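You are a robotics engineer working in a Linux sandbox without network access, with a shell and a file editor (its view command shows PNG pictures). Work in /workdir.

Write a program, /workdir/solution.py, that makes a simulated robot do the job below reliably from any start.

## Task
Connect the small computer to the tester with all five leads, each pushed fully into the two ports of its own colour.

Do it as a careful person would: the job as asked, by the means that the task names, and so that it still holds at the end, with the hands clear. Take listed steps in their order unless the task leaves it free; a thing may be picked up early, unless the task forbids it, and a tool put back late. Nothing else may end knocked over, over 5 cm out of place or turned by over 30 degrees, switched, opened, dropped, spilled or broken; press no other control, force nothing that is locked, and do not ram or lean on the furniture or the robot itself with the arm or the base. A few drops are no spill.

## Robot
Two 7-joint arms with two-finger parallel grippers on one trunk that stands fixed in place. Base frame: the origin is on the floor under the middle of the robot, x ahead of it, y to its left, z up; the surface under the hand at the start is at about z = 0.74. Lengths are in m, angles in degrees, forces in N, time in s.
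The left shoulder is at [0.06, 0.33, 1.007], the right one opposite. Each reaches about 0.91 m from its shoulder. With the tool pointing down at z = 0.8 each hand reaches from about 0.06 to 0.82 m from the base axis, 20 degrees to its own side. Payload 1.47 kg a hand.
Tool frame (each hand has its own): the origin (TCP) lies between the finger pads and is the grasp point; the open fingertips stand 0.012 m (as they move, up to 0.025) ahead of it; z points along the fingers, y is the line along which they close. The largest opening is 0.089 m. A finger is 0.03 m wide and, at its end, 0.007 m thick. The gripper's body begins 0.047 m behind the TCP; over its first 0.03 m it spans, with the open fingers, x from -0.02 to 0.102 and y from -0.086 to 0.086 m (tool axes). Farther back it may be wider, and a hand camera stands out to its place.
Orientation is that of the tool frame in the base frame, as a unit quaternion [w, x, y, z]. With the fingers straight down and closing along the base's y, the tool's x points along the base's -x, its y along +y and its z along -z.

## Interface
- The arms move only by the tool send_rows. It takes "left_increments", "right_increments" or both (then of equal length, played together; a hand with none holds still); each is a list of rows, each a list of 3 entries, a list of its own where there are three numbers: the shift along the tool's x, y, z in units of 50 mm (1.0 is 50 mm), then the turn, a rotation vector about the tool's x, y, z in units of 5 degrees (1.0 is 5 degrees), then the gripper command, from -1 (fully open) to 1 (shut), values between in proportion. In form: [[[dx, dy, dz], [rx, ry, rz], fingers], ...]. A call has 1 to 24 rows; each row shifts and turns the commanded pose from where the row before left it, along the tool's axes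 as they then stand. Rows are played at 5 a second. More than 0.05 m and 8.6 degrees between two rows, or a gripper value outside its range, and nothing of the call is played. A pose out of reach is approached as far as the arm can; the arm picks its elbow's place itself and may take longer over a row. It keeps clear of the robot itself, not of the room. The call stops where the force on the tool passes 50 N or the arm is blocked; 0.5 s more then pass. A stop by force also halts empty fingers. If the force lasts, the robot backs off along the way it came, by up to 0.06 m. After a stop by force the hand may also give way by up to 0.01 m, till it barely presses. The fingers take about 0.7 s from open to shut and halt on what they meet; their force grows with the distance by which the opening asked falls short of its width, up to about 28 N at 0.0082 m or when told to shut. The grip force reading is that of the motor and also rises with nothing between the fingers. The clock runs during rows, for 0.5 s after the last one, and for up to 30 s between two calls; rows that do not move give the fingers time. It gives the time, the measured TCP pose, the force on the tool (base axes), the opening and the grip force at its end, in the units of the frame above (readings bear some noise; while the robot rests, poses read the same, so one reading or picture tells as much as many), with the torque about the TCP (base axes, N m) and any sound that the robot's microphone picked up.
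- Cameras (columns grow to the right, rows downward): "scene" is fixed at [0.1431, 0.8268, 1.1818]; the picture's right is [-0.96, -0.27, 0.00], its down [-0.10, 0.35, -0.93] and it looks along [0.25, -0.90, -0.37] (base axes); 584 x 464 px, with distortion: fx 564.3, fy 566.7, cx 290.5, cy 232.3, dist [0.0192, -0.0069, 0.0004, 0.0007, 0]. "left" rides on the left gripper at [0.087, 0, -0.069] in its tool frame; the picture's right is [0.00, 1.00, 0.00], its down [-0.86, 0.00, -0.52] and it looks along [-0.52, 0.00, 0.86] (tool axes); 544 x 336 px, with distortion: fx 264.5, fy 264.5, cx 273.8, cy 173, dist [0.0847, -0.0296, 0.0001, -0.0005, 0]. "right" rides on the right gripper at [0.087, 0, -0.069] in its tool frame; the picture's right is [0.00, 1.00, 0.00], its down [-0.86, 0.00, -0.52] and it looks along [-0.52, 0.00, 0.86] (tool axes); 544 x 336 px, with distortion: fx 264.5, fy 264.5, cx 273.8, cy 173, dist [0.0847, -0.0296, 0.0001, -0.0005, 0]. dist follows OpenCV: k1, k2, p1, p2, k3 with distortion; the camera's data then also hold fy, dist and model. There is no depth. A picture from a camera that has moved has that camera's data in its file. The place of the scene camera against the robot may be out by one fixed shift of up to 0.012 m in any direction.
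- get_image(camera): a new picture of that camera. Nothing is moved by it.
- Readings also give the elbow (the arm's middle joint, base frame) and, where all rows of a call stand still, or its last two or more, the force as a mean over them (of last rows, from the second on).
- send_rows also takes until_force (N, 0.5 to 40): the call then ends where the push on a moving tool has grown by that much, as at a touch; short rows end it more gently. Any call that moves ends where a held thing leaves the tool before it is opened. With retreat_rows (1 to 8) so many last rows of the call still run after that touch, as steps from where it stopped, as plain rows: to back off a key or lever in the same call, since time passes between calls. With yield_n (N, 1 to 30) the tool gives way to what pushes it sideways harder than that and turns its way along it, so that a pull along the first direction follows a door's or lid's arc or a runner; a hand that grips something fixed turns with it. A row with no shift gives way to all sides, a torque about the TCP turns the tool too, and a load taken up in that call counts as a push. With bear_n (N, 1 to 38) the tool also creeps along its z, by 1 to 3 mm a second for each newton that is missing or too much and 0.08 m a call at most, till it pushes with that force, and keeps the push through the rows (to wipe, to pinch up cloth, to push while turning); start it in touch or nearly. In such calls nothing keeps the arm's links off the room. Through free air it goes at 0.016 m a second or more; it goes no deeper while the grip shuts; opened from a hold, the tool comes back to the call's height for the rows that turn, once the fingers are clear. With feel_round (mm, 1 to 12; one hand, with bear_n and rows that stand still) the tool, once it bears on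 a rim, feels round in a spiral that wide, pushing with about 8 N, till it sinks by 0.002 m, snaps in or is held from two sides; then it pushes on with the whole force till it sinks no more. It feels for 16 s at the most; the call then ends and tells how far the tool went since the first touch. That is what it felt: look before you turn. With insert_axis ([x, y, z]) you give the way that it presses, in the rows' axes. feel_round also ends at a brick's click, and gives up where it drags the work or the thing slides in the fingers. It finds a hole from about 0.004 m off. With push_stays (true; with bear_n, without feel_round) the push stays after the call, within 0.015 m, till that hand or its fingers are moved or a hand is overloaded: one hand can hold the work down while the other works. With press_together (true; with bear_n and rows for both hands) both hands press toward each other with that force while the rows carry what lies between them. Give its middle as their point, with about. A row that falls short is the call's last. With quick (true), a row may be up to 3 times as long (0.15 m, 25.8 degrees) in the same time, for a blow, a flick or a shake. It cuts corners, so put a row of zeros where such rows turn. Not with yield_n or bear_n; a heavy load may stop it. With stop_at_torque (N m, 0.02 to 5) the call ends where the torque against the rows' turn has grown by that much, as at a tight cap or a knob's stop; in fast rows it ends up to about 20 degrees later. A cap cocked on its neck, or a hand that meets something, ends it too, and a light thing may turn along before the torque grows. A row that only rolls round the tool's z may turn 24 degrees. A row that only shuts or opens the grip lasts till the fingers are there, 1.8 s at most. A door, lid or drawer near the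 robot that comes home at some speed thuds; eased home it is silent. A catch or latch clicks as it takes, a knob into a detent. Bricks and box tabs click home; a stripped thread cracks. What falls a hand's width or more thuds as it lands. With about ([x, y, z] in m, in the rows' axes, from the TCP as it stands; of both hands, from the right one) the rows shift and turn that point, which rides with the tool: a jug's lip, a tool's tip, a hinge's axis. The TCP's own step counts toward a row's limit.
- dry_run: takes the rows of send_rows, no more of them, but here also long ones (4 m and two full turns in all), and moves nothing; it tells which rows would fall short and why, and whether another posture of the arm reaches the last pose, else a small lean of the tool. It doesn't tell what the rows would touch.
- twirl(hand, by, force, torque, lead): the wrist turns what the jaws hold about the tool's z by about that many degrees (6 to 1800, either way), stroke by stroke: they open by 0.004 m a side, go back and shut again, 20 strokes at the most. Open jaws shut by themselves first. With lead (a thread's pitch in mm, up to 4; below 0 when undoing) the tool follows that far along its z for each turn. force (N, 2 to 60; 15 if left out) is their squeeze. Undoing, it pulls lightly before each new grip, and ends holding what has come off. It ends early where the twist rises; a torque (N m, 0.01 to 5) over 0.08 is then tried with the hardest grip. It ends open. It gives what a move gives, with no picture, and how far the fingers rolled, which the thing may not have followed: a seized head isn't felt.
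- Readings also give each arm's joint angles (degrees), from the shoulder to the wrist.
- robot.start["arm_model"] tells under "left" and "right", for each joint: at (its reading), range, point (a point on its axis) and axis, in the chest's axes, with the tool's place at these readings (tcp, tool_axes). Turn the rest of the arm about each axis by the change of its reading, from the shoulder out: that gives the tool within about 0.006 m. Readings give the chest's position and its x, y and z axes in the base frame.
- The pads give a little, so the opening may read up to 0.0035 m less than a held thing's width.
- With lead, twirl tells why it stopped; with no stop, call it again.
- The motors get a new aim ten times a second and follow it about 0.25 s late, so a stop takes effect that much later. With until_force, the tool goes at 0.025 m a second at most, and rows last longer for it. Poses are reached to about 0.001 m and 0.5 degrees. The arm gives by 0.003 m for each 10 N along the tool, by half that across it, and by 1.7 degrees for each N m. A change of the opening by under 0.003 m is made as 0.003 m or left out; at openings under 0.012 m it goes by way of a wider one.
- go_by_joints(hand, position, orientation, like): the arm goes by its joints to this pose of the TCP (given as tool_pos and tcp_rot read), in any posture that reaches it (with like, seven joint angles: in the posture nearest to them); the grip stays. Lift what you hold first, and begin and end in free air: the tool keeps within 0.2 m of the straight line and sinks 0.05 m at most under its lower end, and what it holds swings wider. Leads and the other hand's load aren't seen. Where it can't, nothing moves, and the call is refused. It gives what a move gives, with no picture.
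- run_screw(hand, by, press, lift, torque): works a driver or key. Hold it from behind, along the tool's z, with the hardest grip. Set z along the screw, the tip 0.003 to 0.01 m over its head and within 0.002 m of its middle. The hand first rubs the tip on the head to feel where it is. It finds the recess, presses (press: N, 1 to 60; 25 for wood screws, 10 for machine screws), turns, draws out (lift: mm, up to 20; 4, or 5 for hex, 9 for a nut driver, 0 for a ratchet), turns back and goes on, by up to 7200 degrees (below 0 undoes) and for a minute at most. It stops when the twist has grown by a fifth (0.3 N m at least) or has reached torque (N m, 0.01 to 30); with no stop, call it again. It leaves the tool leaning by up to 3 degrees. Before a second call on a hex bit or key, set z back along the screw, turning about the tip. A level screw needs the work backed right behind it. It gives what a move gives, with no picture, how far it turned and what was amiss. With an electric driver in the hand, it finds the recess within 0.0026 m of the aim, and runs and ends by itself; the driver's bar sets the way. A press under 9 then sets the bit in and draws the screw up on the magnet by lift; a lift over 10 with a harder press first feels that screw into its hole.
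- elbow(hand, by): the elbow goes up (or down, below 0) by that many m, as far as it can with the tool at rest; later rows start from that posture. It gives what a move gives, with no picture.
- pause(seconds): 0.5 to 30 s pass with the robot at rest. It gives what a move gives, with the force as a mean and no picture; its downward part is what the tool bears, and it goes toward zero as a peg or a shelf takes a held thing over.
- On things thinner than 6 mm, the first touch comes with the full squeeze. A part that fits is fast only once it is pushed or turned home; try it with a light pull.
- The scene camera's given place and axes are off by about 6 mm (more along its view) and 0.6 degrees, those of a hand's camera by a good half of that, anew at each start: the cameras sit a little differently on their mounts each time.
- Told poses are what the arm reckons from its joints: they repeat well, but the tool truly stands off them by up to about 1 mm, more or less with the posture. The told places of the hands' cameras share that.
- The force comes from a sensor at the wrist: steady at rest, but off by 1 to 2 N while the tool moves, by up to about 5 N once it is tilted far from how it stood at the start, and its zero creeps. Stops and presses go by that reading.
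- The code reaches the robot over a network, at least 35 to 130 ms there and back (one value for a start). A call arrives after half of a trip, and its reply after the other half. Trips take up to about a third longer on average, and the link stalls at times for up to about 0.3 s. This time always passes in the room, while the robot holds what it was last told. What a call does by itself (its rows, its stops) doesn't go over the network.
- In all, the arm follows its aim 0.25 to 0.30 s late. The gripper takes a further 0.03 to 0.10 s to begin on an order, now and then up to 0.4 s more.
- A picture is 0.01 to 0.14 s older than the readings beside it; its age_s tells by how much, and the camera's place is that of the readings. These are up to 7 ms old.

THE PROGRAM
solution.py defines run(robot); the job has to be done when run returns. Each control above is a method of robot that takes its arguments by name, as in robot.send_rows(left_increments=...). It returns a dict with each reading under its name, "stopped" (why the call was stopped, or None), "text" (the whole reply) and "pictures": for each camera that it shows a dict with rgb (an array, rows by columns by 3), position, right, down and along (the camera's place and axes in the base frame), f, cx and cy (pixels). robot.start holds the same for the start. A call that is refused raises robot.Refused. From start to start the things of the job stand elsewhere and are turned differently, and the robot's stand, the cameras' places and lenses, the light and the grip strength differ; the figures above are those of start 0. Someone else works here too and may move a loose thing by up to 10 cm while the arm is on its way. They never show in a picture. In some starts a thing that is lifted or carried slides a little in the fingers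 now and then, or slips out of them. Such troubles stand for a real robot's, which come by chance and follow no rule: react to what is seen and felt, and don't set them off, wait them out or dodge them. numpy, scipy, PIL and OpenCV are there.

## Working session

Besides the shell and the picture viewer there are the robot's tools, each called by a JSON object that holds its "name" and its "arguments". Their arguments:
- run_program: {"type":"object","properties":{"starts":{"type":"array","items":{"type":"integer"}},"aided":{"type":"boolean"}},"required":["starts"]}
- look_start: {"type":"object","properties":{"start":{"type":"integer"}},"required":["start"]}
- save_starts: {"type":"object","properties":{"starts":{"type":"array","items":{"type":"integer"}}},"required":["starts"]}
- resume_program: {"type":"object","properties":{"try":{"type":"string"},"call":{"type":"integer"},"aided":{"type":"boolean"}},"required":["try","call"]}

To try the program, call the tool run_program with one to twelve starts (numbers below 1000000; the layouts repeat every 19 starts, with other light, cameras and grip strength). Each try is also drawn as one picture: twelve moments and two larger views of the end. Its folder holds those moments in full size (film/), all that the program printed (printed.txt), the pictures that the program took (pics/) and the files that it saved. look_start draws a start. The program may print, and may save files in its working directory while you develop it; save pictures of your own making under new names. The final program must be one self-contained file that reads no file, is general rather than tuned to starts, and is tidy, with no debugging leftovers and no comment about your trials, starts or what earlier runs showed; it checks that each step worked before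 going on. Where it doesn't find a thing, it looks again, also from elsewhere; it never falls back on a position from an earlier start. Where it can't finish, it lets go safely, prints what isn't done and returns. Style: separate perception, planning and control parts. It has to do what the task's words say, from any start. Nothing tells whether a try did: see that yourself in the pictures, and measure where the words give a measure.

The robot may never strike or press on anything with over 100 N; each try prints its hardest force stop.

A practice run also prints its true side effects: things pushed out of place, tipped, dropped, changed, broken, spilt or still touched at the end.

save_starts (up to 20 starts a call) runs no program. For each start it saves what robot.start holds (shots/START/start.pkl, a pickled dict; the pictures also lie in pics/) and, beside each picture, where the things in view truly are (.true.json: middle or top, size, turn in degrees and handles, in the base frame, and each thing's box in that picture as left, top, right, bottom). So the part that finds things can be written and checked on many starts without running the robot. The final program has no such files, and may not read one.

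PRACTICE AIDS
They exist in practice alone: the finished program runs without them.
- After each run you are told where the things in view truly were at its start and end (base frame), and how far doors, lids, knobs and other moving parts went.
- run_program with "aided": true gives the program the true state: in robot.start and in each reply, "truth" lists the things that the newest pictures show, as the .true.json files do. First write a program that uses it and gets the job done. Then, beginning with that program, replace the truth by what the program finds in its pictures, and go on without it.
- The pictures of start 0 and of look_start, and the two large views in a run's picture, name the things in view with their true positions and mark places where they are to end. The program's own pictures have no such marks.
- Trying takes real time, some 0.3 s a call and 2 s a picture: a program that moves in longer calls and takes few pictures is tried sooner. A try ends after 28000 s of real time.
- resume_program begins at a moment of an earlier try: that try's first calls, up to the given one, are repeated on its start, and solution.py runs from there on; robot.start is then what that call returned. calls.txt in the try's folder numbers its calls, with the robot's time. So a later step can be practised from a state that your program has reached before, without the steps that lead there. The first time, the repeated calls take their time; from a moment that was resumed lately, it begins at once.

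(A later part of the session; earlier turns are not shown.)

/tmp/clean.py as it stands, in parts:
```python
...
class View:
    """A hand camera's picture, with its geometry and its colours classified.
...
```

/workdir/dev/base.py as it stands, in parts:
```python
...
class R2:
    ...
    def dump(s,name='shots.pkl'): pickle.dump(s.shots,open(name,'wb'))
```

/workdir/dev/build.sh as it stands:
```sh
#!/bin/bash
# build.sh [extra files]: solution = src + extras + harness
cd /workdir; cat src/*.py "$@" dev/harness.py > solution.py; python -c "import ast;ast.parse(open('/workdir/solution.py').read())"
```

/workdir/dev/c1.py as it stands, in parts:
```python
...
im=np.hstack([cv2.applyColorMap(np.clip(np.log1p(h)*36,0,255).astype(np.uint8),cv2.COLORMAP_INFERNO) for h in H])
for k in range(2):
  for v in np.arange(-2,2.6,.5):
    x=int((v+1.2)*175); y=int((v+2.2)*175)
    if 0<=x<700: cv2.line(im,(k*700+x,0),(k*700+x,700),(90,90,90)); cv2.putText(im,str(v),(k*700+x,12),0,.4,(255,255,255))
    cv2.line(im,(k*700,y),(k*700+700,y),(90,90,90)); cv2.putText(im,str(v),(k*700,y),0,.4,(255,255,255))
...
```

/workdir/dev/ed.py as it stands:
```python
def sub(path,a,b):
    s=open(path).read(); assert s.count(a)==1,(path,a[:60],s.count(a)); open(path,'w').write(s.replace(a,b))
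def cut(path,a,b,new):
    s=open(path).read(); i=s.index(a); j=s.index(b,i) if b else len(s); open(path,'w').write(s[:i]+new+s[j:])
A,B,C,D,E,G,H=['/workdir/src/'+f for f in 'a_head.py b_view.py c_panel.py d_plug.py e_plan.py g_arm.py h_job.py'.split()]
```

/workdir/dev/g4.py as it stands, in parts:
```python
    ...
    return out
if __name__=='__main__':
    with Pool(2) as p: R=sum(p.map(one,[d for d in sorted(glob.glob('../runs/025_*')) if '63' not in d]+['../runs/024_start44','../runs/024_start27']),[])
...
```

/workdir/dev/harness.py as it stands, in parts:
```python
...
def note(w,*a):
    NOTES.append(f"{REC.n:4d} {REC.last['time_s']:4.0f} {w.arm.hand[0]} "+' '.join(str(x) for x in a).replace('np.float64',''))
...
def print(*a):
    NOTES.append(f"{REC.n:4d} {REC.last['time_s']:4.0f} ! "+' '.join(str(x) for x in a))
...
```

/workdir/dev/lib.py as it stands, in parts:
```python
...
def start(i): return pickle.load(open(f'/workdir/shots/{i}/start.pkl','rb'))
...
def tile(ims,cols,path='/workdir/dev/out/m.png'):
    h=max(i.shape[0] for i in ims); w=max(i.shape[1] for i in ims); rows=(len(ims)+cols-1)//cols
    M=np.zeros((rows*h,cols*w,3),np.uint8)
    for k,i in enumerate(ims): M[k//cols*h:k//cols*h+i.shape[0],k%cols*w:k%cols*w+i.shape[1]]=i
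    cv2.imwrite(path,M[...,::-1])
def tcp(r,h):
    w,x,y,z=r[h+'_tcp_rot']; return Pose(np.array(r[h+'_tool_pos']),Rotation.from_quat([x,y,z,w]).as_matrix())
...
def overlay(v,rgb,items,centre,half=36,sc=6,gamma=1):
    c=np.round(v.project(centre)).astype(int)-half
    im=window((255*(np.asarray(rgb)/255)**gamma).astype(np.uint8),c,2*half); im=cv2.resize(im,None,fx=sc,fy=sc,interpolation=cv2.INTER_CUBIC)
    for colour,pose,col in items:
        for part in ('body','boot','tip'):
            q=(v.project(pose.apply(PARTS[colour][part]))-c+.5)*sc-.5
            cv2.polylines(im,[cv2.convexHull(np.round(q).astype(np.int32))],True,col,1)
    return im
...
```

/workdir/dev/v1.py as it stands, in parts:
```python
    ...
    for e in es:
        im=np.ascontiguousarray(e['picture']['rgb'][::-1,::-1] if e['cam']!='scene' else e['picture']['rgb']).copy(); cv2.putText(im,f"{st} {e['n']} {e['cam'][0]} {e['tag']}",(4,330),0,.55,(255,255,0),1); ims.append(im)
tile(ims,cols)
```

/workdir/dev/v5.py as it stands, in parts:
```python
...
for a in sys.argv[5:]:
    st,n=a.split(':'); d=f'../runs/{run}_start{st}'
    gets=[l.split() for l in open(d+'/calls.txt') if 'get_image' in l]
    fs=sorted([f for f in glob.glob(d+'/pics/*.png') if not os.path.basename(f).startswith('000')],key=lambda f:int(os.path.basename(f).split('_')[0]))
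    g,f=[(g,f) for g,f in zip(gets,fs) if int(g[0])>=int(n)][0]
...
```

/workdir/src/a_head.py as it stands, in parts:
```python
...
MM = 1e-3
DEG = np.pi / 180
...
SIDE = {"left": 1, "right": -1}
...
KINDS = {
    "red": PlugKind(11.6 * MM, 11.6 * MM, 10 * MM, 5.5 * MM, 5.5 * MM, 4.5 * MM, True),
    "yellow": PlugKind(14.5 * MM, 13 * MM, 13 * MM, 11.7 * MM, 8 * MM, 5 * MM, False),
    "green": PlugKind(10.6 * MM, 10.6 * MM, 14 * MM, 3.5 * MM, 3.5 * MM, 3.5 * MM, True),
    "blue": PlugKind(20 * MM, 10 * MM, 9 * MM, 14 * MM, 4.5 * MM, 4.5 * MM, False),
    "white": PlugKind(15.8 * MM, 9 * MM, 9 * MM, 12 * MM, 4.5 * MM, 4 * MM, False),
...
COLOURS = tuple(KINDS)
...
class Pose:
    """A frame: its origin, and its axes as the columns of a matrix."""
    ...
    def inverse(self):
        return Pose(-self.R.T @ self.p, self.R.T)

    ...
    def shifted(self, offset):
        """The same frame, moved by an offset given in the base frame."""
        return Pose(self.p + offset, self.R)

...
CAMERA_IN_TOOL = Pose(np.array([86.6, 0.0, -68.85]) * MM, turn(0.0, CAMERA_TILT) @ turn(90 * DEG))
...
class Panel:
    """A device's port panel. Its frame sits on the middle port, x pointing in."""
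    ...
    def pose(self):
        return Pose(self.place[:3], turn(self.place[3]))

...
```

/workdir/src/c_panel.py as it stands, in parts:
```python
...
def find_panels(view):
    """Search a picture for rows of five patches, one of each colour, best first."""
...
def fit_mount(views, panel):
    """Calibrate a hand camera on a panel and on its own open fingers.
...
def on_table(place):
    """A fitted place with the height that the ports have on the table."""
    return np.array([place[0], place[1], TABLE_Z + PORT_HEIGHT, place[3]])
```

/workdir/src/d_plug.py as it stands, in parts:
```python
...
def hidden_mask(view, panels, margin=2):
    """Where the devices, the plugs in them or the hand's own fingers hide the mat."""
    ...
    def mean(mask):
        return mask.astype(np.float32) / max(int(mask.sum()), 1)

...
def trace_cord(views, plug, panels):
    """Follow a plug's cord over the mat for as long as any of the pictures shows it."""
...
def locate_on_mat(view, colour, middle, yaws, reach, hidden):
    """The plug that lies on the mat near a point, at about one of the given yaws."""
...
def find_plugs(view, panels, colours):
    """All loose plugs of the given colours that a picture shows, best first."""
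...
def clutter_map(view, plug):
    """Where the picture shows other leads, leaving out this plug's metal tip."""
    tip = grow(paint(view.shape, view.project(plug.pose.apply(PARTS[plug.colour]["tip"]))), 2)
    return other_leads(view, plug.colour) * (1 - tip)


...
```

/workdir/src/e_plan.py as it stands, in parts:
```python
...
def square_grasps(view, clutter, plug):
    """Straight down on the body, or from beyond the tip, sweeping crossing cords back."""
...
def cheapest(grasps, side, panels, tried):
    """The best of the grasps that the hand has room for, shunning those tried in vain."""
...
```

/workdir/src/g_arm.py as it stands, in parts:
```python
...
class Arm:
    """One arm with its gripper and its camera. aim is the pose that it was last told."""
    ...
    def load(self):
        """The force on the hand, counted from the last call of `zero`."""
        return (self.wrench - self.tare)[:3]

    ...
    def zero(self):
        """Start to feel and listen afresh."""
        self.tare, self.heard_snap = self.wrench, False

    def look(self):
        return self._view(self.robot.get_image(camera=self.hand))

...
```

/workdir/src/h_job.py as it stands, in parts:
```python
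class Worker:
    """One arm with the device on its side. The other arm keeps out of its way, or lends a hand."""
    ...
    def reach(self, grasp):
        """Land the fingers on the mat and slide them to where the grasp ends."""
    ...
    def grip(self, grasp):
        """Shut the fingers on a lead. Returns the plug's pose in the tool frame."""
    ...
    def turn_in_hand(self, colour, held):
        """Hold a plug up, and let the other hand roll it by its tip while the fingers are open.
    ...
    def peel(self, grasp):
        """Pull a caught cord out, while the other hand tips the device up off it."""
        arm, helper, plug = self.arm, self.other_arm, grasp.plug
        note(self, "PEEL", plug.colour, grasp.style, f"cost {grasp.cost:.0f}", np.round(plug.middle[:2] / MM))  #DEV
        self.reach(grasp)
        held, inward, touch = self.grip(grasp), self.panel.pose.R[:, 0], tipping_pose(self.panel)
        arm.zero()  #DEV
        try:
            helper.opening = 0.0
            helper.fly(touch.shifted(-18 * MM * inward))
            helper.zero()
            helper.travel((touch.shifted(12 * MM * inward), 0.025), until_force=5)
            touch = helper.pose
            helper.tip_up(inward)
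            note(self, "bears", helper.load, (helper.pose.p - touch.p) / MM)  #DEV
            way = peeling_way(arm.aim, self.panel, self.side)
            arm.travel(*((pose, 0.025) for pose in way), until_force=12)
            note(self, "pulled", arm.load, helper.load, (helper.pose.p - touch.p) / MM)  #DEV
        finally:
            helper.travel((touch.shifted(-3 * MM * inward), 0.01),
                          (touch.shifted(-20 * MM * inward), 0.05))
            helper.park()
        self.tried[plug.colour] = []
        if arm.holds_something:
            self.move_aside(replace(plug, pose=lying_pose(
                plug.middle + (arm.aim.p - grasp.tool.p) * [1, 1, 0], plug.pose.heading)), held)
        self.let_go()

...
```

View /workdir/dev/out/m.png

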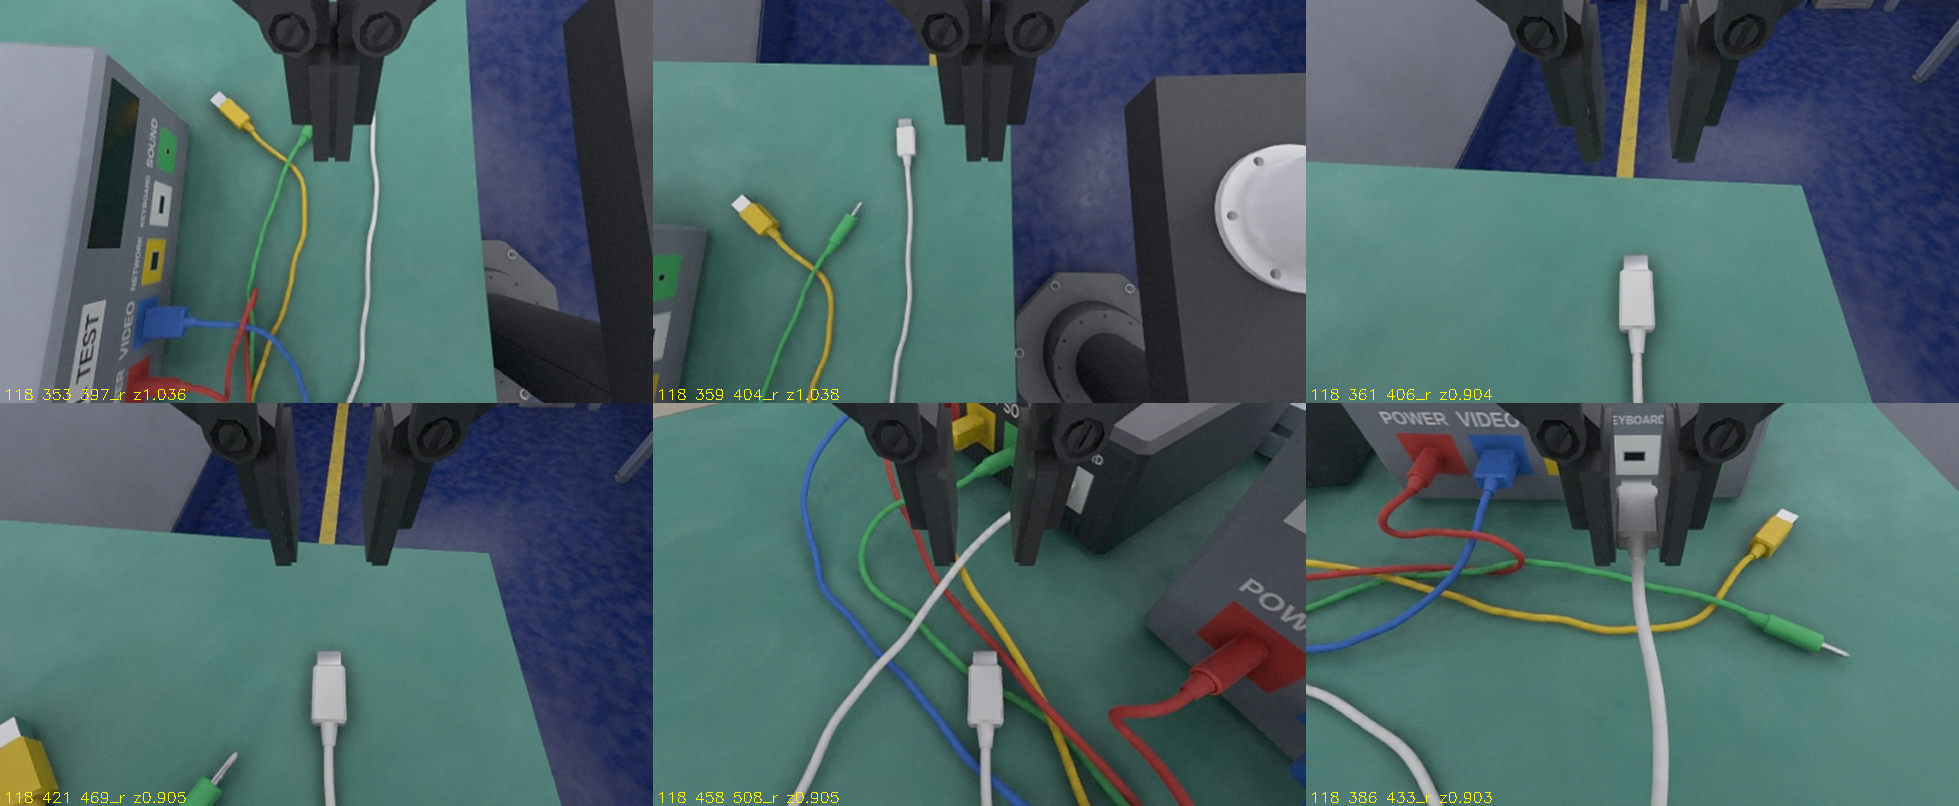

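```bash
cd /workdir/dev; cat > mks2.py <<'E'
from lib import *
import os
from PIL import Image
def pics(run,st):
    d=f'../runs/{run}_start{st}'
    gets=[int(l.split()[0]) for l in open(d+'/calls.txt') if 'get_image' in l]
    fs=sorted([f for f in glob.glob(d+'/pics/*.png') if not os.path.basename(f).startswith('000')],key=lambda f:int(os.path.basename(f).split('_')[0]))
    out=[]
    for n,f in zip(gets,fs):
        j=json.load(open(f[:-4]+'.json')); j['rgb']=np.array(Image.open(f).convert('RGB')); out.append((n,os.path.basename(f).split('_')[1][:-4],j))
    return out
def calib(P):
    mounts,panels=[],[]
    for h in SIDE:
        ps=[j for n,c,j in P if c==h and n<30]
        best=None
        for k in range(len(ps)-2):
            vs=[View(j,np.zeros(6)) for j in ps[k:k+3]]
            f=find_panels(vs[0])
            if not f: continue
            p=max(f,key=lambda p:SIDE[h]*p.place[1]); m,pl,sh=fit_mount(vs,p)
            if best is None or sh>best[0]: best=(sh,m,replace(p,place=on_table(pl)))
            if sh>.6: break
        print(h,best[0],best[1]*[1e3,1e3,1e3,57.3,57.3,57.3],best[2].place,best[2].colours); mounts.append(best[1]); panels.append(best[2])
    return mounts,panels
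if __name__=='__main__':
    for st in sys.argv[2:]:
        m,p=calib(pics(sys.argv[1],st)); pickle.dump((m,[(q.place,q.colours) for q in p]),open(f'out/cal{st}.pkl','wb'))
E
python mks2.py 029 118 125 121
```

```text
left 0.923202614379085 [-0.55  0.4  -3.21 -0.2   0.38  0.02] [0.58 0.1  0.78 0.06] ('white', 'green', 'yellow', 'red', 'blue')
right 0.9428104575163399 [2.1  2.19 6.9  0.01 0.32 0.06] [ 0.57 -0.2   0.78 -0.04] ('green', 'white', 'yellow', 'blue', 'red')
left 0.9215686274509803 [ 0.75  3.06 -3.9  -0.12 -0.17  0.35] [0.48 0.07 0.78 0.04] ('white', 'green', 'yellow', 'red', 'blue')
right 0.9575163398692811 [-0.22 -0.66 -3.01  0.09  0.3  -0.35] [ 0.48 -0.22  0.78  0.03] ('green', 'white', 'yellow', 'blue', 'red')
left 0.9330065359477124 [ 4.37  1.68  1.83 -0.01  0.17  0.37] [ 0.54  0.07  0.78 -0.07] ('white', 'green', 'yellow', 'red', 'blue')
right 0.9101307189542484 [ 1.46 -2.75  4.26 -0.01  0.21  0.04] [ 0.55 -0.21  0.78  0.  ] ('green', 'white', 'yellow', 'blue', 'red')
```

```bash
cd /workdir/dev; python - <<'E'
import pickle
m,p=pickle.load(open('out/cal118.pkl','rb'))
open('y1.py','w').write(f'''
MOUNTS={[x.tolist() for x in m]!r}
PANELS={[(a.tolist(),b) for a,b in p]!r}
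'''+'''
def restore(robot,plugged):
    robot.start=dict(robot.start); robot.start['pictures']={h:robot.get_image(camera=h)['pictures'][h] for h in SIDE}
    arms=[Arm(robot,h) for h in SIDE]
    for a,m in zip(arms,MOUNTS): a.mount=np.array(m); a.opening=a.width
    panels=[Panel(np.array(p),cs,h,set(se)) for (p,cs),h,se in zip(PANELS,(.08,.122),plugged)]
    robot.log.append(dict(tag="state", panels=[(p.place.copy(), p.colours, p.height) for p in panels], mounts=[a.mount for a in arms]))
    return [Worker(arms[0],arms[1],panels[0],panels),Worker(arms[1],arms[0],panels[1],panels)]
''')
open('y2.py','w').write('''
def run(robot):
    l,w=restore(robot,[COLOURS,('red','blue')])
    view=w.arm.look(); w.views=[view]
    plug=find_plugs(view,w.panels,['white'])[0]; plug.cord=trace_cord([view],plug,w.panels)
    g=cheapest(square_grasps(view,clutter_map(view,plug),plug),w.side,w.panels,[])
    w.reach(g); held=w.grip(g); note(w,'w',w.arm.width/MM,held.p/MM)
    helper=w.other_arm; so=helper.set_opening
    def spy(o):
        ch=o!=helper.opening; so(o)
        if ch:
            robot.tag=f"h {o/MM:.0f} {helper.width/MM:.1f}"; robot.get_image(camera='left'); robot.get_image(camera='right')
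            note(w,'helper',o/MM,helper.width/MM,helper.pose.p/MM,helper.aim.p/MM,w.arm.width/MM)
    helper.set_opening=spy
    try: print(w.turn_in_hand('white',held).p/MM)
    except Setback as e: print(e)
    print('end')
''')
E
./build.sh dev/y1.py dev/y2.py
```

```text
(no output)
```

{"name": "resume_program", "arguments": {"try": "029_start118", "call": 420}}

```text
start 118: the program ran to its end; ended at 805 s after 39 calls; force stops 0; side effects: test keyboard b is still touched; picture: runs/030_start118/film.png
truly, at the start (base frame, m): white keyboard lead middle [0.382, -0.154, 0.742]; white keyboard plug middle [0.365, 0.105, 0.745], turned 4.0 degrees; white keyboard plug middle [0.399, -0.413, 0.745], turned -176.0 degrees; blue video lead middle [0.431, 0.011, 0.742]; blue video plug middle [0.448, 0.258, 0.745], turned -4.0 degrees; blue video plug middle [0.413, -0.236, 0.745], turned 176.0 degrees; red power lead middle [0.504, -0.176, 0.744]; red power plug middle [0.554, 0.076, 0.746], turned -18.0 degrees; red power plug middle [0.494, -0.434, 0.746], turned 174.0 degrees; yellow network lead middle [0.516, -0.142, 0.743]; yellow network plug middle [0.476, 0.103, 0.747], turned 12.0 degrees; yellow network plug middle [0.579, -0.383, 0.747], turned -163.0 degrees; green sound lead middle [0.51, -0.085, 0.744]; green sound plug middle [0.541, 0.174, 0.745], turned -4.0 degrees; green sound plug middle [0.51, -0.34, 0.746], turned -164.0 degrees; small computer middle [0.67, 0.103, 0.779], turned -86.0 degrees
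truly, at the end (base frame, m): white keyboard lead middle [0.428, -0.09, 0.786]; white keyboard plug middle [0.577, 0.011, 0.78], turned -86.0 degrees; white keyboard plug middle [0.482, -0.055, 0.848], turned -66.0 degrees; blue video lead middle [0.47, 0.016, 0.756]; blue video plug middle [0.566, 0.183, 0.78], turned -86.0 degrees; blue video plug middle [0.56, -0.153, 0.78], turned -92.0 degrees; red power lead middle [0.504, -0.042, 0.762]; red power plug middle [0.569, 0.14, 0.78], turned 94.0 degrees; red power plug middle [0.562, -0.11, 0.78], turned 88.0 degrees; yellow network lead middle [0.491, -0.112, 0.754]; yellow network plug middle [0.573, 0.096, 0.78], turned -83.0 degrees; yellow network plug middle [0.527, -0.332, 0.747], turned -133.0 degrees; green sound lead middle [0.488, -0.085, 0.751]; green sound plug middle [0.577, 0.054, 0.78], turned -87.0 degrees; green sound plug middle [0.447, -0.325, 0.745], turned 150.0 degrees; tester middle [0.658, -0.2, 0.8], turned -92.0 degrees
1 setbacks;   39  805 ! end
```

```bash
cd /workdir/dev; cat ../runs/030_start118/notes.txt | cut -c1-170; python - <<'E'
from lib import *
L=[e for e in pickle.load(open('../runs/030_start118/log.pkl','rb')) if 'picture' in e]
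ims=[]
for e in L[3:]:
    im=np.asarray(e['picture']['rgb'])[::-1,::-1][0:200,170:370]; im=cv2.resize((255*(im/255)**.7).astype(np.uint8),None,fx=2,fy=2,interpolation=cv2.INTER_CUBIC)
    cv2.putText(im,f"{e['n']} {e['cam'][0]} {e['tag']}",(4,390),0,.55,(255,255,0),1); ims.append(im)
tile(ims,5)
E
```

```text
   8  750 r w 15.9 [-20.26  -0.    24.11]
  11  771 r meeting [44.0, -1.5, -6.4, 151.3, -160.1, 41.0, -10.8]
  20  784 r helper 0.0 4.8999999999999995 [505.95 -43.98 926.16] [506.55 -43.39 925.9 ] 15.9
  20  784 r felt 4.9 [-0.02  0.57  0.04]
  23  786 r helper 23.183509012289132 22.7 [506.75 -43.18 925.76] [506.55 -43.39 925.9 ] 15.9
  27  790 r helper 0.0 11.9 [505.25 -44.48 926.96] [505.35 -43.93 926.48] 15.9
  27  790 r felt 11.9 [ 0.15 -0.37  0.07]
  34  796 r helper 23.183509012289132 23.2 [505.65 -45.18 926.76] [505.73 -44.76 926.48] 15.9
  35  797 r turned 0 tip 11.9 -> 15.9
  39  805 ! [-21.27  -0.    23.04]
  39  805 ! end
```

View /workdir/dev/out/m.png

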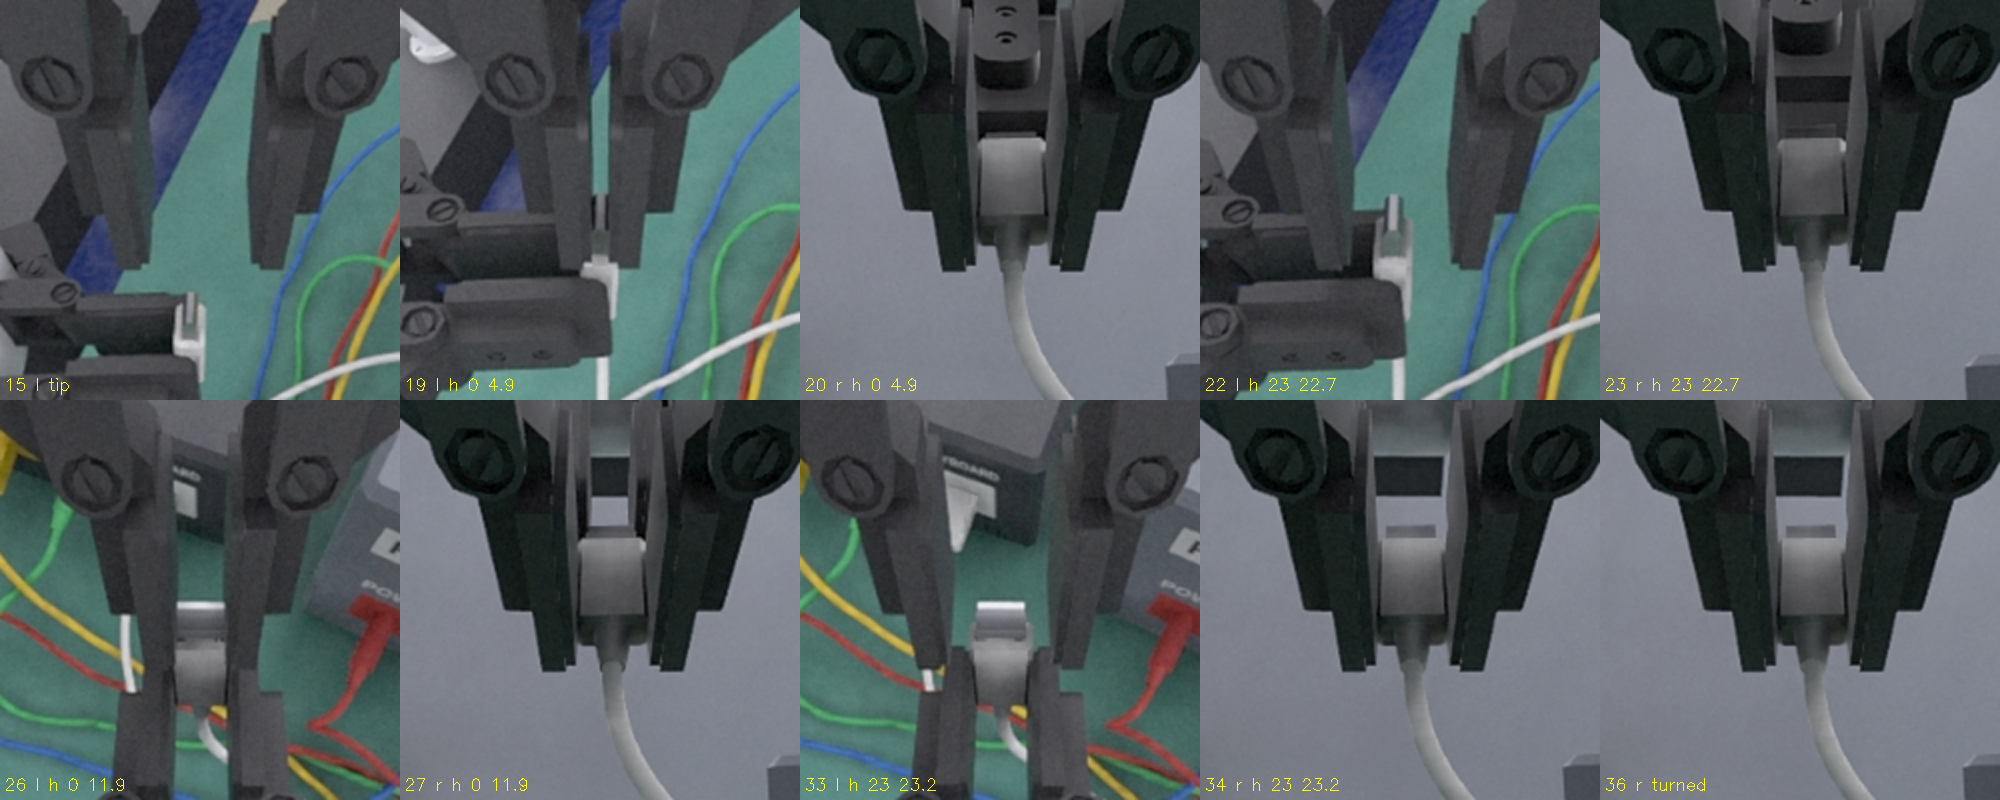

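```bash
cd /workdir/dev; cat > y3.py <<'E'
from lib import *
import collections
R=collections.defaultdict(list); RD=[]
for d in sorted(glob.glob('../runs/028_start*')):
    L=[e for e in pickle.load(open(d+'/log.pkl','rb')) if 'picture' in e]; Cs=pickle.load(open(d+'/calls.pkl','rb'))
    ev=sorted([(e['n'],'p',e) for e in L]+[(c[0],'c',c) for c in Cs],key=lambda t:t[0]); aim={}; off={h:np.zeros(3) for h in SIDE}; last=None; prev={}
    for n,k,e in ev:
        if k=='p':
            j=e['picture']; u,_,v=np.linalg.svd(np.array([j[q] for q in('right','down','along')]).T); t=Pose(np.array(j['position']),u@v)@CAMERA_IN_TOOL.inverse(); h=e['cam']
            if h in aim:
                o=aim[h].inverse()@t; R[e['tag'].split()[0]].append(np.r_[np.linalg.norm(o.p)/MM,Rotation.from_matrix(o.R).magnitude()/DEG,o.p/MM])
            if last: 
                r=tcp(last,h); RD.append(np.r_[(t.p-r.p)/MM,Rotation.from_matrix(t.R.T@r.R).magnitude()/DEG]); off[h]=t.p-r.p
            aim[h]=t
        else:
            _,name,kw,r=e; 
            for h in SIDE:
                rows=kw.get(h+'_increments')
                if name=='go_by_joints' and kw['hand']==h: aim[h]=tcp(r,h).shifted(off[h])
                if rows and h in aim:
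                    if kw.get('until_force')==4 and len(rows)<14 and h in prev and prev[h][0]==n-1: R['lower '+('after close' if n-max(x['n'] for x in L if x['n']<n)<4 and [x for x in L if x['n']<n][-1]['tag'].startswith('close') else 'other')].append(prev[h][1])
                    for s,w,g in rows: aim[h]=aim[h]@Pose(np.array(s)*.05,Rotation.from_rotvec(np.array(w)*5*DEG).as_matrix())
                    o=aim[h].inverse()@tcp(r,h).shifted(off[h]); prev[h]=(n,np.r_[np.linalg.norm(o.p)/MM,Rotation.from_matrix(o.R).magnitude()/DEG,o.p/MM])
                    if r['stopped'] or 'out of reach' in r['text'] or 'bear_n' in kw: aim[h]=tcp(r,h).shifted(off[h])
            last=r
for k,v in R.items():
    v=np.array(v); print(f"{k:18s}",len(v),'mm',np.percentile(v[:,0],[50,90,100]),'deg',np.percentile(v[:,1],[50,90,100]),'rms xyz',np.sqrt((v[:,2:]**2).mean(0)))
RD=np.array(RD); print('picture - reading',RD.mean(0),RD.std(0),np.percentile(abs(RD),99,axis=0))
E
python y3.py; grep -n "look()" ../src/*.py | cut -c1-140
```

```text
cal                49 mm [0.74 1.11 1.37] deg [0.27 0.42 0.55] rms xyz [0.53 0.44 0.39]
over               586 mm [0.98 1.82 3.34] deg [0.23 0.39 0.59] rms xyz [0.6  0.79 0.67]
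inspect            228 mm [0.97 1.64 7.21] deg [0.29 0.49 1.28] rms xyz [0.69 0.63 0.82]
close              131 mm [0.94 1.58 2.68] deg [0.28 0.41 0.56] rms xyz [0.62 0.71 0.53]
lower after close  120 mm [0.7  1.08 1.66] deg [0.28 0.4  0.52] rms xyz [0.47 0.41 0.45]
AB                 244 mm [0.77 1.24 2.35] deg [0.27 0.45 0.58] rms xyz [0.46 0.49 0.55]
lower other        80 mm [0.92 1.64 3.51] deg [0.26 0.4  0.54] rms xyz [0.74 0.62 0.59]
bad                4 mm [0.68 0.88 0.92] deg [0.29 0.34 0.36] rms xyz [0.48 0.31 0.44]
tip                4 mm [1.79 2.11 2.12] deg [0.24 0.28 0.29] rms xyz [0.74 1.32 0.82]
turned             4 mm [1.31 1.52 1.55] deg [0.29 0.42 0.44] rms xyz [0.38 0.82 0.92]
picture - reading [-0.14  0.02  0.03  0.1 ] [0.56 0.5  0.23 0.04] [1.22 1.26 0.61 0.22]
../src/g_arm.py:126:        return self.look()
../src/h_job.py:188:        place = track_panel(self.arm.look(), self.panel, PANEL_EDGES)
../src/h_job.py:271:        self.arm.robot.tag = "bad " + colour; self.arm.look()  #DEV
../src/h_job.py:296:            self.arm.robot.tag = "tip"; helper.look()  #DEV
../src/h_job.py:322:                self.arm.robot.tag = "turned"; arm.look()  #DEV
```

```bash
cd /workdir/dev; grep go_by ../runs/029_start118/calls.txt ../runs/029_start125/calls.txt ../runs/030_start118/calls.txt | cut -d/ -f3-; cat > y4.py <<'E'
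from lib import *
for d in sorted(glob.glob('../runs/028_start*'))+['../runs/030_start118']:
    Cs=pickle.load(open(d+'/calls.pkl','rb'))
    for i,(n,name,kw,r) in enumerate(Cs):
        if name=='go_by_joints':
            h=kw['hand']; w,x,y,z=kw['orientation']; T=Pose(np.array(kw['position']),Rotation.from_quat([x,y,z,w]).as_matrix()); o=T.inverse()@tcp(r,h)
            s=f"{d[-8:]} {n} {h[0]} off target {o.p/MM} {Rotation.from_matrix(o.R).as_rotvec()/DEG}"
            nx=[c for c in Cs[i+1:] if h+'_increments' in c[2]][:1]
            if nx:
                for nm,a in(('meas',tcp(r,h)),('targ',T)):
                    for sft,ww,g in nx[0][2][h+'_increments']: a=a@Pose(np.array(sft)*.05,Rotation.from_rotvec(np.array(ww)*5*DEG).as_matrix())
                    s+=f" next {nm} {np.linalg.norm(a.p-tcp(nx[0][3],h).p)/MM:.1f}"
            print(s)
E
python y4.py | tail -32
```

```text
029_start118/calls.txt:20 39.4 s go_by_joints
029_start118/calls.txt:349 598.7 s go_by_joints
029_start118/calls.txt:429 773.9 s go_by_joints
029_start118/calls.txt:494 914.7 s go_by_joints
029_start118/calls.txt:689 1286.6 s go_by_joints
029_start125/calls.txt:633 1074.0 s go_by_joints
029_start125/calls.txt:741 1291.8 s go_by_joints
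029_start125/calls.txt:757 1333.0 s go_by_joints
029_start125/calls.txt:780 1377.1 s go_by_joints
029_start125/calls.txt:815 1451.3 s go_by_joints
029_start125/calls.txt:833 1489.5 s go_by_joints
029_start125/calls.txt:851 1529.8 s go_by_joints
030_start118/calls.txt:20 39.4 s go_by_joints
030_start118/calls.txt:349 598.7 s go_by_joints
030_start118/calls.txt:433 776.7 s go_by_joints
_start56 138 l off target [ 0.4   0.11 -0.2 ] [ 0.14 -0.08 -0.13] next meas 1.1 next targ 0.2
_start56 258 l off target [0.38 0.34 0.3 ] [-0.02 -0.36 -0.13] next meas 1.4 next targ 0.5
_start57 46 r off target [-0.15 -0.26 -0.1 ] [ 0.08 -0.14  0.13] next meas 1.7 next targ 0.7
_start58 1 r off target [0.58 0.01 0.5 ] [-0.25 -0.05  0.02] next meas 0.5 next targ 0.8
_start64 177 l off target [ 0.4   0.11 -0.5 ] [0.08 0.14 0.2 ] next meas 2.1 next targ 0.3
_start64 364 r off target [0.47 0.42 0.2 ] [-0.06 -0.22 -0.09] next meas 1.6 next targ 1.1
_start64 422 r off target [ 0.06  0.31 -0.2 ] [-0.06 -0.22  0.02] next meas 0.9 next targ 0.7
_start64 491 r off target [-0.14 -0.04  0.2 ] [ 0.22 -0.06 -0.09] next meas 1.9 next targ 1.2
_start65 174 l off target [ 0.01 -0.22  0.3 ] [0.22 0.06 0.09] next meas 1.2 next targ 0.7
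_start67 551 r off target [-0.17  0.1   0.  ] [ 0.08 -0.14 -0.09] next meas 1.1 next targ 0.7
_start67 569 r off target [-0.22  0.01 -0.4 ] [-0.06 -0.22  0.02] next meas 1.3 next targ 0.5
_start72 16 r off target [ 0.69 -0.4  -0.4 ] [-0.11  0.03 -0.09] next meas 1.2 next targ 0.5
_start72 193 l off target [ 0.36 -0.02 -0.2 ] [-0.11 -0.03 -0.13] next meas 1.2 next targ 0.4
_start80 53 l off target [ 0.2  -0.35 -0.5 ] [ 0.06 -0.22  0.09] next meas 0.9 next targ 1.0
_start80 302 r off target [ 0.24  0.21 -0.4 ] [ 0.    0.   -0.09] next meas 1.4 next targ 0.9
_start80 385 r off target [-0.12  0.19 -0.5 ] [ 0.08 -0.14  0.27] next meas 1.7 next targ 0.3
_start89 286 r off target [0.27 0.07 0.3 ] [-0.03 -0.11 -0.2 ] next meas 0.9 next targ 0.5
_start93 295 r off target [ 0.14  0.04 -0.2 ] [0.   0.   0.13] next meas 0.9 next targ 0.6
_start93 393 r off target [-0.08 -0.53  0.1 ] [-0.14 -0.08  0.13] next meas 1.7 next targ 0.7
_start93 412 l off target [0.06 0.5  0.4 ] [0.22 0.06 0.2 ] next meas 2.2 next targ 0.6
start118 13 l off target [0.22 0.01 0.3 ] [0.22 0.06 0.09] next meas 2.3 next targ 0.5
```

```bash
cd /workdir/dev; python - <<'E'
from ed import *
sub(H,'''            self.arm.robot.tag = "tip"; helper.look()  #DEV
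''','')
sub(H,'''                self.arm.robot.tag = "turned"; arm.look()  #DEV
''','')
sub(H,'''        self.arm.robot.tag = "bad " + colour; self.arm.look()  #DEV
''','')
sub(H,'''        arm.zero()  #DEV
''','')
sub('y2.py','''    try: print(w.turn_in_hand('white',held).p/MM)
    except Setback as e: print(e)
''','''    for k in range(2):
        try: held=w.turn_in_hand('white',held); print(held.p/MM)
        except Setback as e: print(e); break
''')
E
grep -n '#DEV$' ../src/*.py | grep -v "note(\|robot.tag = [^;]*$" | cut -c1-150; ./build.sh dev/y1.py dev/y2.py
```

```text
../src/g_arm.py:149:            if stopped: print("HOOKED", stopped[:70], self.load, self.aim.p)  #DEV
../src/h_job.py:316:                tipw = helper.width  #DEV
../src/h_job.py:475:    robot.log.append(dict(tag="state", panels=[(p.place.copy(), p.colours, p.height) for p in panels], mounts=[left.mount, right.m
```

{"name": "resume_program", "arguments": {"try": "029_start118", "call": 420}}

```text
start 118: the program ran to its end; ended at 835 s after 62 calls; force stops 0; side effects: test keyboard b is still touched; picture: runs/031_start118/film.png
truly, at the start (base frame, m): white keyboard lead middle [0.382, -0.154, 0.742]; white keyboard plug middle [0.365, 0.105, 0.745], turned 4.0 degrees; white keyboard plug middle [0.399, -0.413, 0.745], turned -176.0 degrees; blue video lead middle [0.431, 0.011, 0.742]; blue video plug middle [0.448, 0.258, 0.745], turned -4.0 degrees; blue video plug middle [0.413, -0.236, 0.745], turned 176.0 degrees; red power lead middle [0.504, -0.176, 0.744]; red power plug middle [0.554, 0.076, 0.746], turned -18.0 degrees; red power plug middle [0.494, -0.434, 0.746], turned 174.0 degrees; yellow network lead middle [0.516, -0.142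, 0.743]; yellow network plug middle [0.476, 0.103, 0.747], turned 12.0 degrees; yellow network plug middle [0.579, -0.383, 0.747], turned -163.0 degrees; green sound lead middle [0.51, -0.085, 0.744]; green sound plug middle [0.541, 0.174, 0.745], turned -4.0 degrees; green sound plug middle [0.51, -0.34, 0.746], turned -164.0 degrees; small computer middle [0.67, 0.103, 0.779], turned -86.0 degrees
truly, at the end (base frame, m): white keyboard lead middle [0.427, -0.089, 0.785]; white keyboard plug middle [0.577, 0.011, 0.78], turned -86.0 degrees; white keyboard plug middle [0.481, -0.055, 0.846], turned -66.0 degrees; blue video lead middle [0.47, 0.016, 0.756]; blue video plug middle [0.566, 0.183, 0.78], turned -86.0 degrees; blue video plug middle [0.56, -0.153, 0.78], turned -92.0 degrees; red power lead middle [0.504, -0.042, 0.762]; red power plug middle [0.569, 0.14, 0.78], turned 94.0 degrees; red power plug middle [0.562, -0.11, 0.78], turned 88.0 degrees; yellow network lead middle [0.491, -0.112, 0.754]; yellow network plug middle [0.573, 0.096, 0.78], turned -83.0 degrees; yellow network plug middle [0.527, -0.332, 0.747], turned -133.0 degrees; green sound lead middle [0.488, -0.085, 0.751]; green sound plug middle [0.577, 0.054, 0.78], turned -87.0 degrees; green sound plug middle [0.447, -0.325, 0.745], turned 150.0 degrees; tester middle [0.658, -0.2, 0.8], turned -92.0 degrees
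2 setbacks;   62  835 ! end
```

```bash
cd /workdir/dev; cat ../runs/031_start118/notes.txt | cut -c1-170; cat > y5.py <<'E'
from lib import *
L=[e for e in pickle.load(open(f'../runs/{sys.argv[1]}/log.pkl','rb')) if 'picture' in e]
ims=[]
for e in L[3:]:
    if e['cam']!=sys.argv[2]: continue
    im=np.asarray(e['picture']['rgb'])[::-1,::-1][0:200,170:370]; im=cv2.resize((255*(im/255)**.7).astype(np.uint8),None,fx=2,fy=2,interpolation=cv2.INTER_CUBIC)
    cv2.putText(im,f"{e['n']} {e['cam'][0]} {e['tag']}",(4,390),0,.55,(255,255,0),1); ims.append(im)
tile(ims,4)
E
python y5.py 031_start118 left
```

```text
   8  750 r w 15.9 [-20.24  -0.    24.22]
  11  771 r meeting [44.4, -1.5, -6.7, 151.4, -159.5, 41.0, -11.2]
  19  784 r helper 0.0 4.8999999999999995 [504.39 -43.58 924.2 ] [506.08 -43.34 925.58] 15.9
  19  784 r felt 4.9 [-0.12  0.33 -0.07]
  22  785 r helper 23.183509012289132 22.7 [504.49 -43.58 924.1 ] [506.08 -43.34 925.58] 15.9
  26  790 r helper 0.0 11.9 [504.29 -44.38 925.1 ] [505.39 -43.64 925.92] 15.9
  26  790 r felt 11.9 [ 0.42 -0.68 -0.47]
  33  796 r helper 23.183509012289132 22.7 [504.79 -45.28 924.8 ] [506.06 -45.2  925.92] 15.9
  34  797 r turned 0 tip 11.9 -> 15.9
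  37  805 ! [-20.2   -0.    23.43]
  38  808 r meeting [49.3, -1.5, -11.6, 151.4, -159.3, 41.2, -11.2]
  44  815 r helper 0.0 4.8999999999999995 [505.09 -44.58 924.2 ] [506.15 -44.54 925.49] 15.9
  44  815 r felt 4.9 [-0.04  0.12 -0.05]
  47  816 r helper 23.183509012289132 22.7 [505.09 -44.58 924.1 ] [506.15 -44.54 925.49] 15.9
  51  822 r helper 0.0 11.9 [504.79 -44.58 924.2 ] [505.89 -44.66 925.62] 15.9
  51  822 r felt 11.9 [-0.01 -0.22 -0.01]
  58  827 r helper 23.183509012289132 22.7 [505.29 -45.28 924.2 ] [506.11 -45.17 925.62] 15.9
  59  828 r turned 0 tip 11.9 -> 15.9
  62  835 ! [-19.89  -0.    23.14]
  62  835 ! end
```

```bash
cd /workdir/dev; cat > y6.py <<'E'
from lib import *
for d in sorted(glob.glob('../runs/02[58]_start*')):
    L=[e for e in pickle.load(open(d+'/log.pkl','rb')) if 'picture' in e]; Cs=pickle.load(open(d+'/calls.pkl','rb'))
    ev=sorted([(e['n'],'p',e) for e in L]+[(c[0],'c',c) for c in Cs],key=lambda t:t[0]); own={}; out=[]
    for n,k,e in ev:
        if k=='p':
            j=e['picture']; u,_,v=np.linalg.svd(np.array([j[q] for q in('right','down','along')]).T); t=Pose(np.array(j['position']),u@v)@CAMERA_IN_TOOL.inverse(); h=e['cam']
            if h in own:
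                o=(t.p-own[h])/MM
                if np.linalg.norm(o)>2: out.append(f"{n}{h[0]} {e['tag']} {o}")
        else:
            _,name,kw,r=e
            for h in SIDE:
                if h+'_increments' in kw or kw.get('hand')==h: own[h]=tcp(r,h).p
    print(d[-11:],out)
E
python y6.py; for r in 030 031; do awk '$1>425{printf "%s:%.1f%s ", $1,$2-p,($4=="get_image"?"*":""); } {p=$2}' ../runs/${r}_start118/calls.txt; echo; done; sed -n '456,484p' ../runs/029_start118/calls.txt | awk '{printf "%s:%.1f ", $1,$2-p; p=$2}'; echo;  sed -n '594,622p' ../runs/029_start125/calls.txt | awk '{printf "%s:%.1f ", $1,$2-p; p=$2}'; python - <<'E'
from mks2 import *
for st in (118,125):
    P=pics('029',st); print(st,[(n,np.round(j['position'],3).tolist()) for n,c,j in P if c=='left'][-4:])
E
```

```text
025_start40 []
025_start41 []
025_start43 []
025_start45 []
025_start47 ['397r close green [ 1.14  1.53 -0.64]']
025_start50 []
025_start52 []
025_start54 []
025_start61 []
025_start63 []
025_start70 []
025_start74 []
028_start56 []
028_start57 []
028_start58 []
028_start59 []
028_start64 []
028_start65 []
028_start67 []
028_start72 []
028_start80 []
028_start82 []
028_start89 []
028_start93 []
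426:1.3 427:2.0 428:1.0 429:12.0 430:6.1 431:3.0 432:1.0 433:4.9 434:3.5 435:0.0* 436:1.1 437:2.0 438:1.0 439:0.1* 440:0.1* 441:1.0 442:0.1* 443:0.1* 444:3.8 445:1.0 446:0.1* 447:0.1* 448:1.0 449:1.0 450:1.0 451:1.3 452:1.0 453:0.1* 454:0.0* 455:0.9 456:0.0* 457:1.7 458:3.0 459:3.0 
426:1.2 427:2.0 428:1.0 429:12.0 430:6.1 431:3.0 432:1.0 433:4.9 434:3.5 435:1.0 436:2.0 437:1.1 438:0.0* 439:0.1* 440:1.0 441:0.1* 442:0.1* 443:3.8 444:1.0 445:0.1* 446:0.1* 447:1.0 448:1.0 449:1.1 450:1.3 451:1.0 452:0.1* 453:0.0* 454:0.9 455:1.6 456:3.4 457:2.9 458:3.0 459:3.4 460:1.0 461:2.0 462:1.1 463:0.0* 464:0.1* 465:1.0 466:0.1* 467:0.1* 468:3.8 469:1.0 470:0.1* 471:0.1* 472:1.0 473:1.0 474:0.9 475:1.0 476:1.0 477:0.1* 478:0.1* 479:0.8 480:1.6 481:3.3 482:2.9 
456:832.5 457:2.2 458:0.1 459:1.3 460:1.3 461:1.9 462:1.1 463:7.7 464:5.4 465:0.8 466:2.5 467:3.4 468:1.0 469:2.0 470:1.3 471:1.2 472:3.8 473:1.3 474:1.0 475:1.0 476:1.6 477:3.1 478:2.4 479:5.1 480:1.0 481:6.5 482:1.0 483:2.0 484:0.1 
594:973.9 595:1.3 596:1.2 597:2.0 598:1.0 599:11.6 600:3.5 601:2.7 602:4.4 603:1.0 604:2.0 605:1.0 606:1.0 607:3.8 608:1.4 609:1.0 610:1.0 611:1.6 612:3.0 613:2.7 614:1.8 615:5.2 616:1.0 617:6.5 618:1.4 619:2.0 620:0.1 621:3.5 622:0.0 118 [(229, [0.483, 0.091, 1.008]), (691, [0.481, 0.094, 1.005]), (743, [0.482, 0.09, 1.006]), (865, [0.481, 0.089, 1.007])]
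125 [(219, [0.378, 0.064, 1.007]), (523, [0.378, 0.067, 1.008]), (648, [0.379, 0.065, 1.008]), (782, [0.381, 0.067, 1.009])]
```

```bash
cd /workdir/dev; cat > y7.py <<'E'
from mks2 import *
ims=[]
for st,colour,cases,plugged in ((118,'white',((361,(353,355,357,359)),(421,(413,415,417,419)),(458,(449,451,453,455))),('red','blue')),(125,'blue',((594,(590,592)),),('red','green','white','yellow'))):
    P={n:j for n,c,j in pics('029',st)}; m,pp=pickle.load(open(f'out/cal{st}.pkl','rb'))
    panels=[Panel(p,cs,h,set(se)) for (p,cs),h,se in zip(pp,(.08,.122),(COLOURS,plugged))]
    for n,sv in cases:
        ps=[p for k in sv for p in find_plugs(View(P[k],m[1],0.),panels,[colour])]; plug=max(ps,key=lambda p:p.score)
        v=View(P[n],m[1],KINDS[colour].width+.008); yaws=plug.pose.heading+np.r_[-20:21:10,160:201:20]*DEG
        f=locate_on_mat(v,colour,plug.middle,yaws,12*MM,hidden_mask(v,panels)); g=find_plugs(v,panels,[colour])
        print(st,n,'survey',plug.middle/MM,round(plug.score,2),'close',f.middle/MM,round(f.pose.heading/DEG,1),round(f.score,2),'find',[(q.middle/MM,round(q.score,2)) for q in g[:1]])
        ims.append(overlay(v,P[n]['rgb'],[(colour,f.pose,(255,0,255))],f.middle,half=50,sc=4)[::-1,::-1])
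tile(ims,4)
E
python y7.py
```

```text
118 361 survey [ 398.6  -399.32  744.5 ] 1.07 close [ 398.87 -398.46  744.5 ] -86.0 1.05 find [(array([ 398.87, -398.46,  744.5 ]), 1.03)]
118 421 survey [ 399.3  -371.11  744.5 ] 1.06 close [ 399.13 -370.66  744.5 ] -85.2 1.03 find [(array([ 399.13, -370.66,  744.5 ]), 1.03)]
118 458 survey [478.92 -60.92 744.5 ] 1.04 close [478.93 -59.09 744.5 ] 56.1 1.11 find [(array([478.92, -59.09, 744.5 ]), 1.11)]
125 594 survey [ 321.79 -231.93  745.  ] 0.96 close [ 325.39 -234.34  745.  ] -29.5 0.89 find []
```

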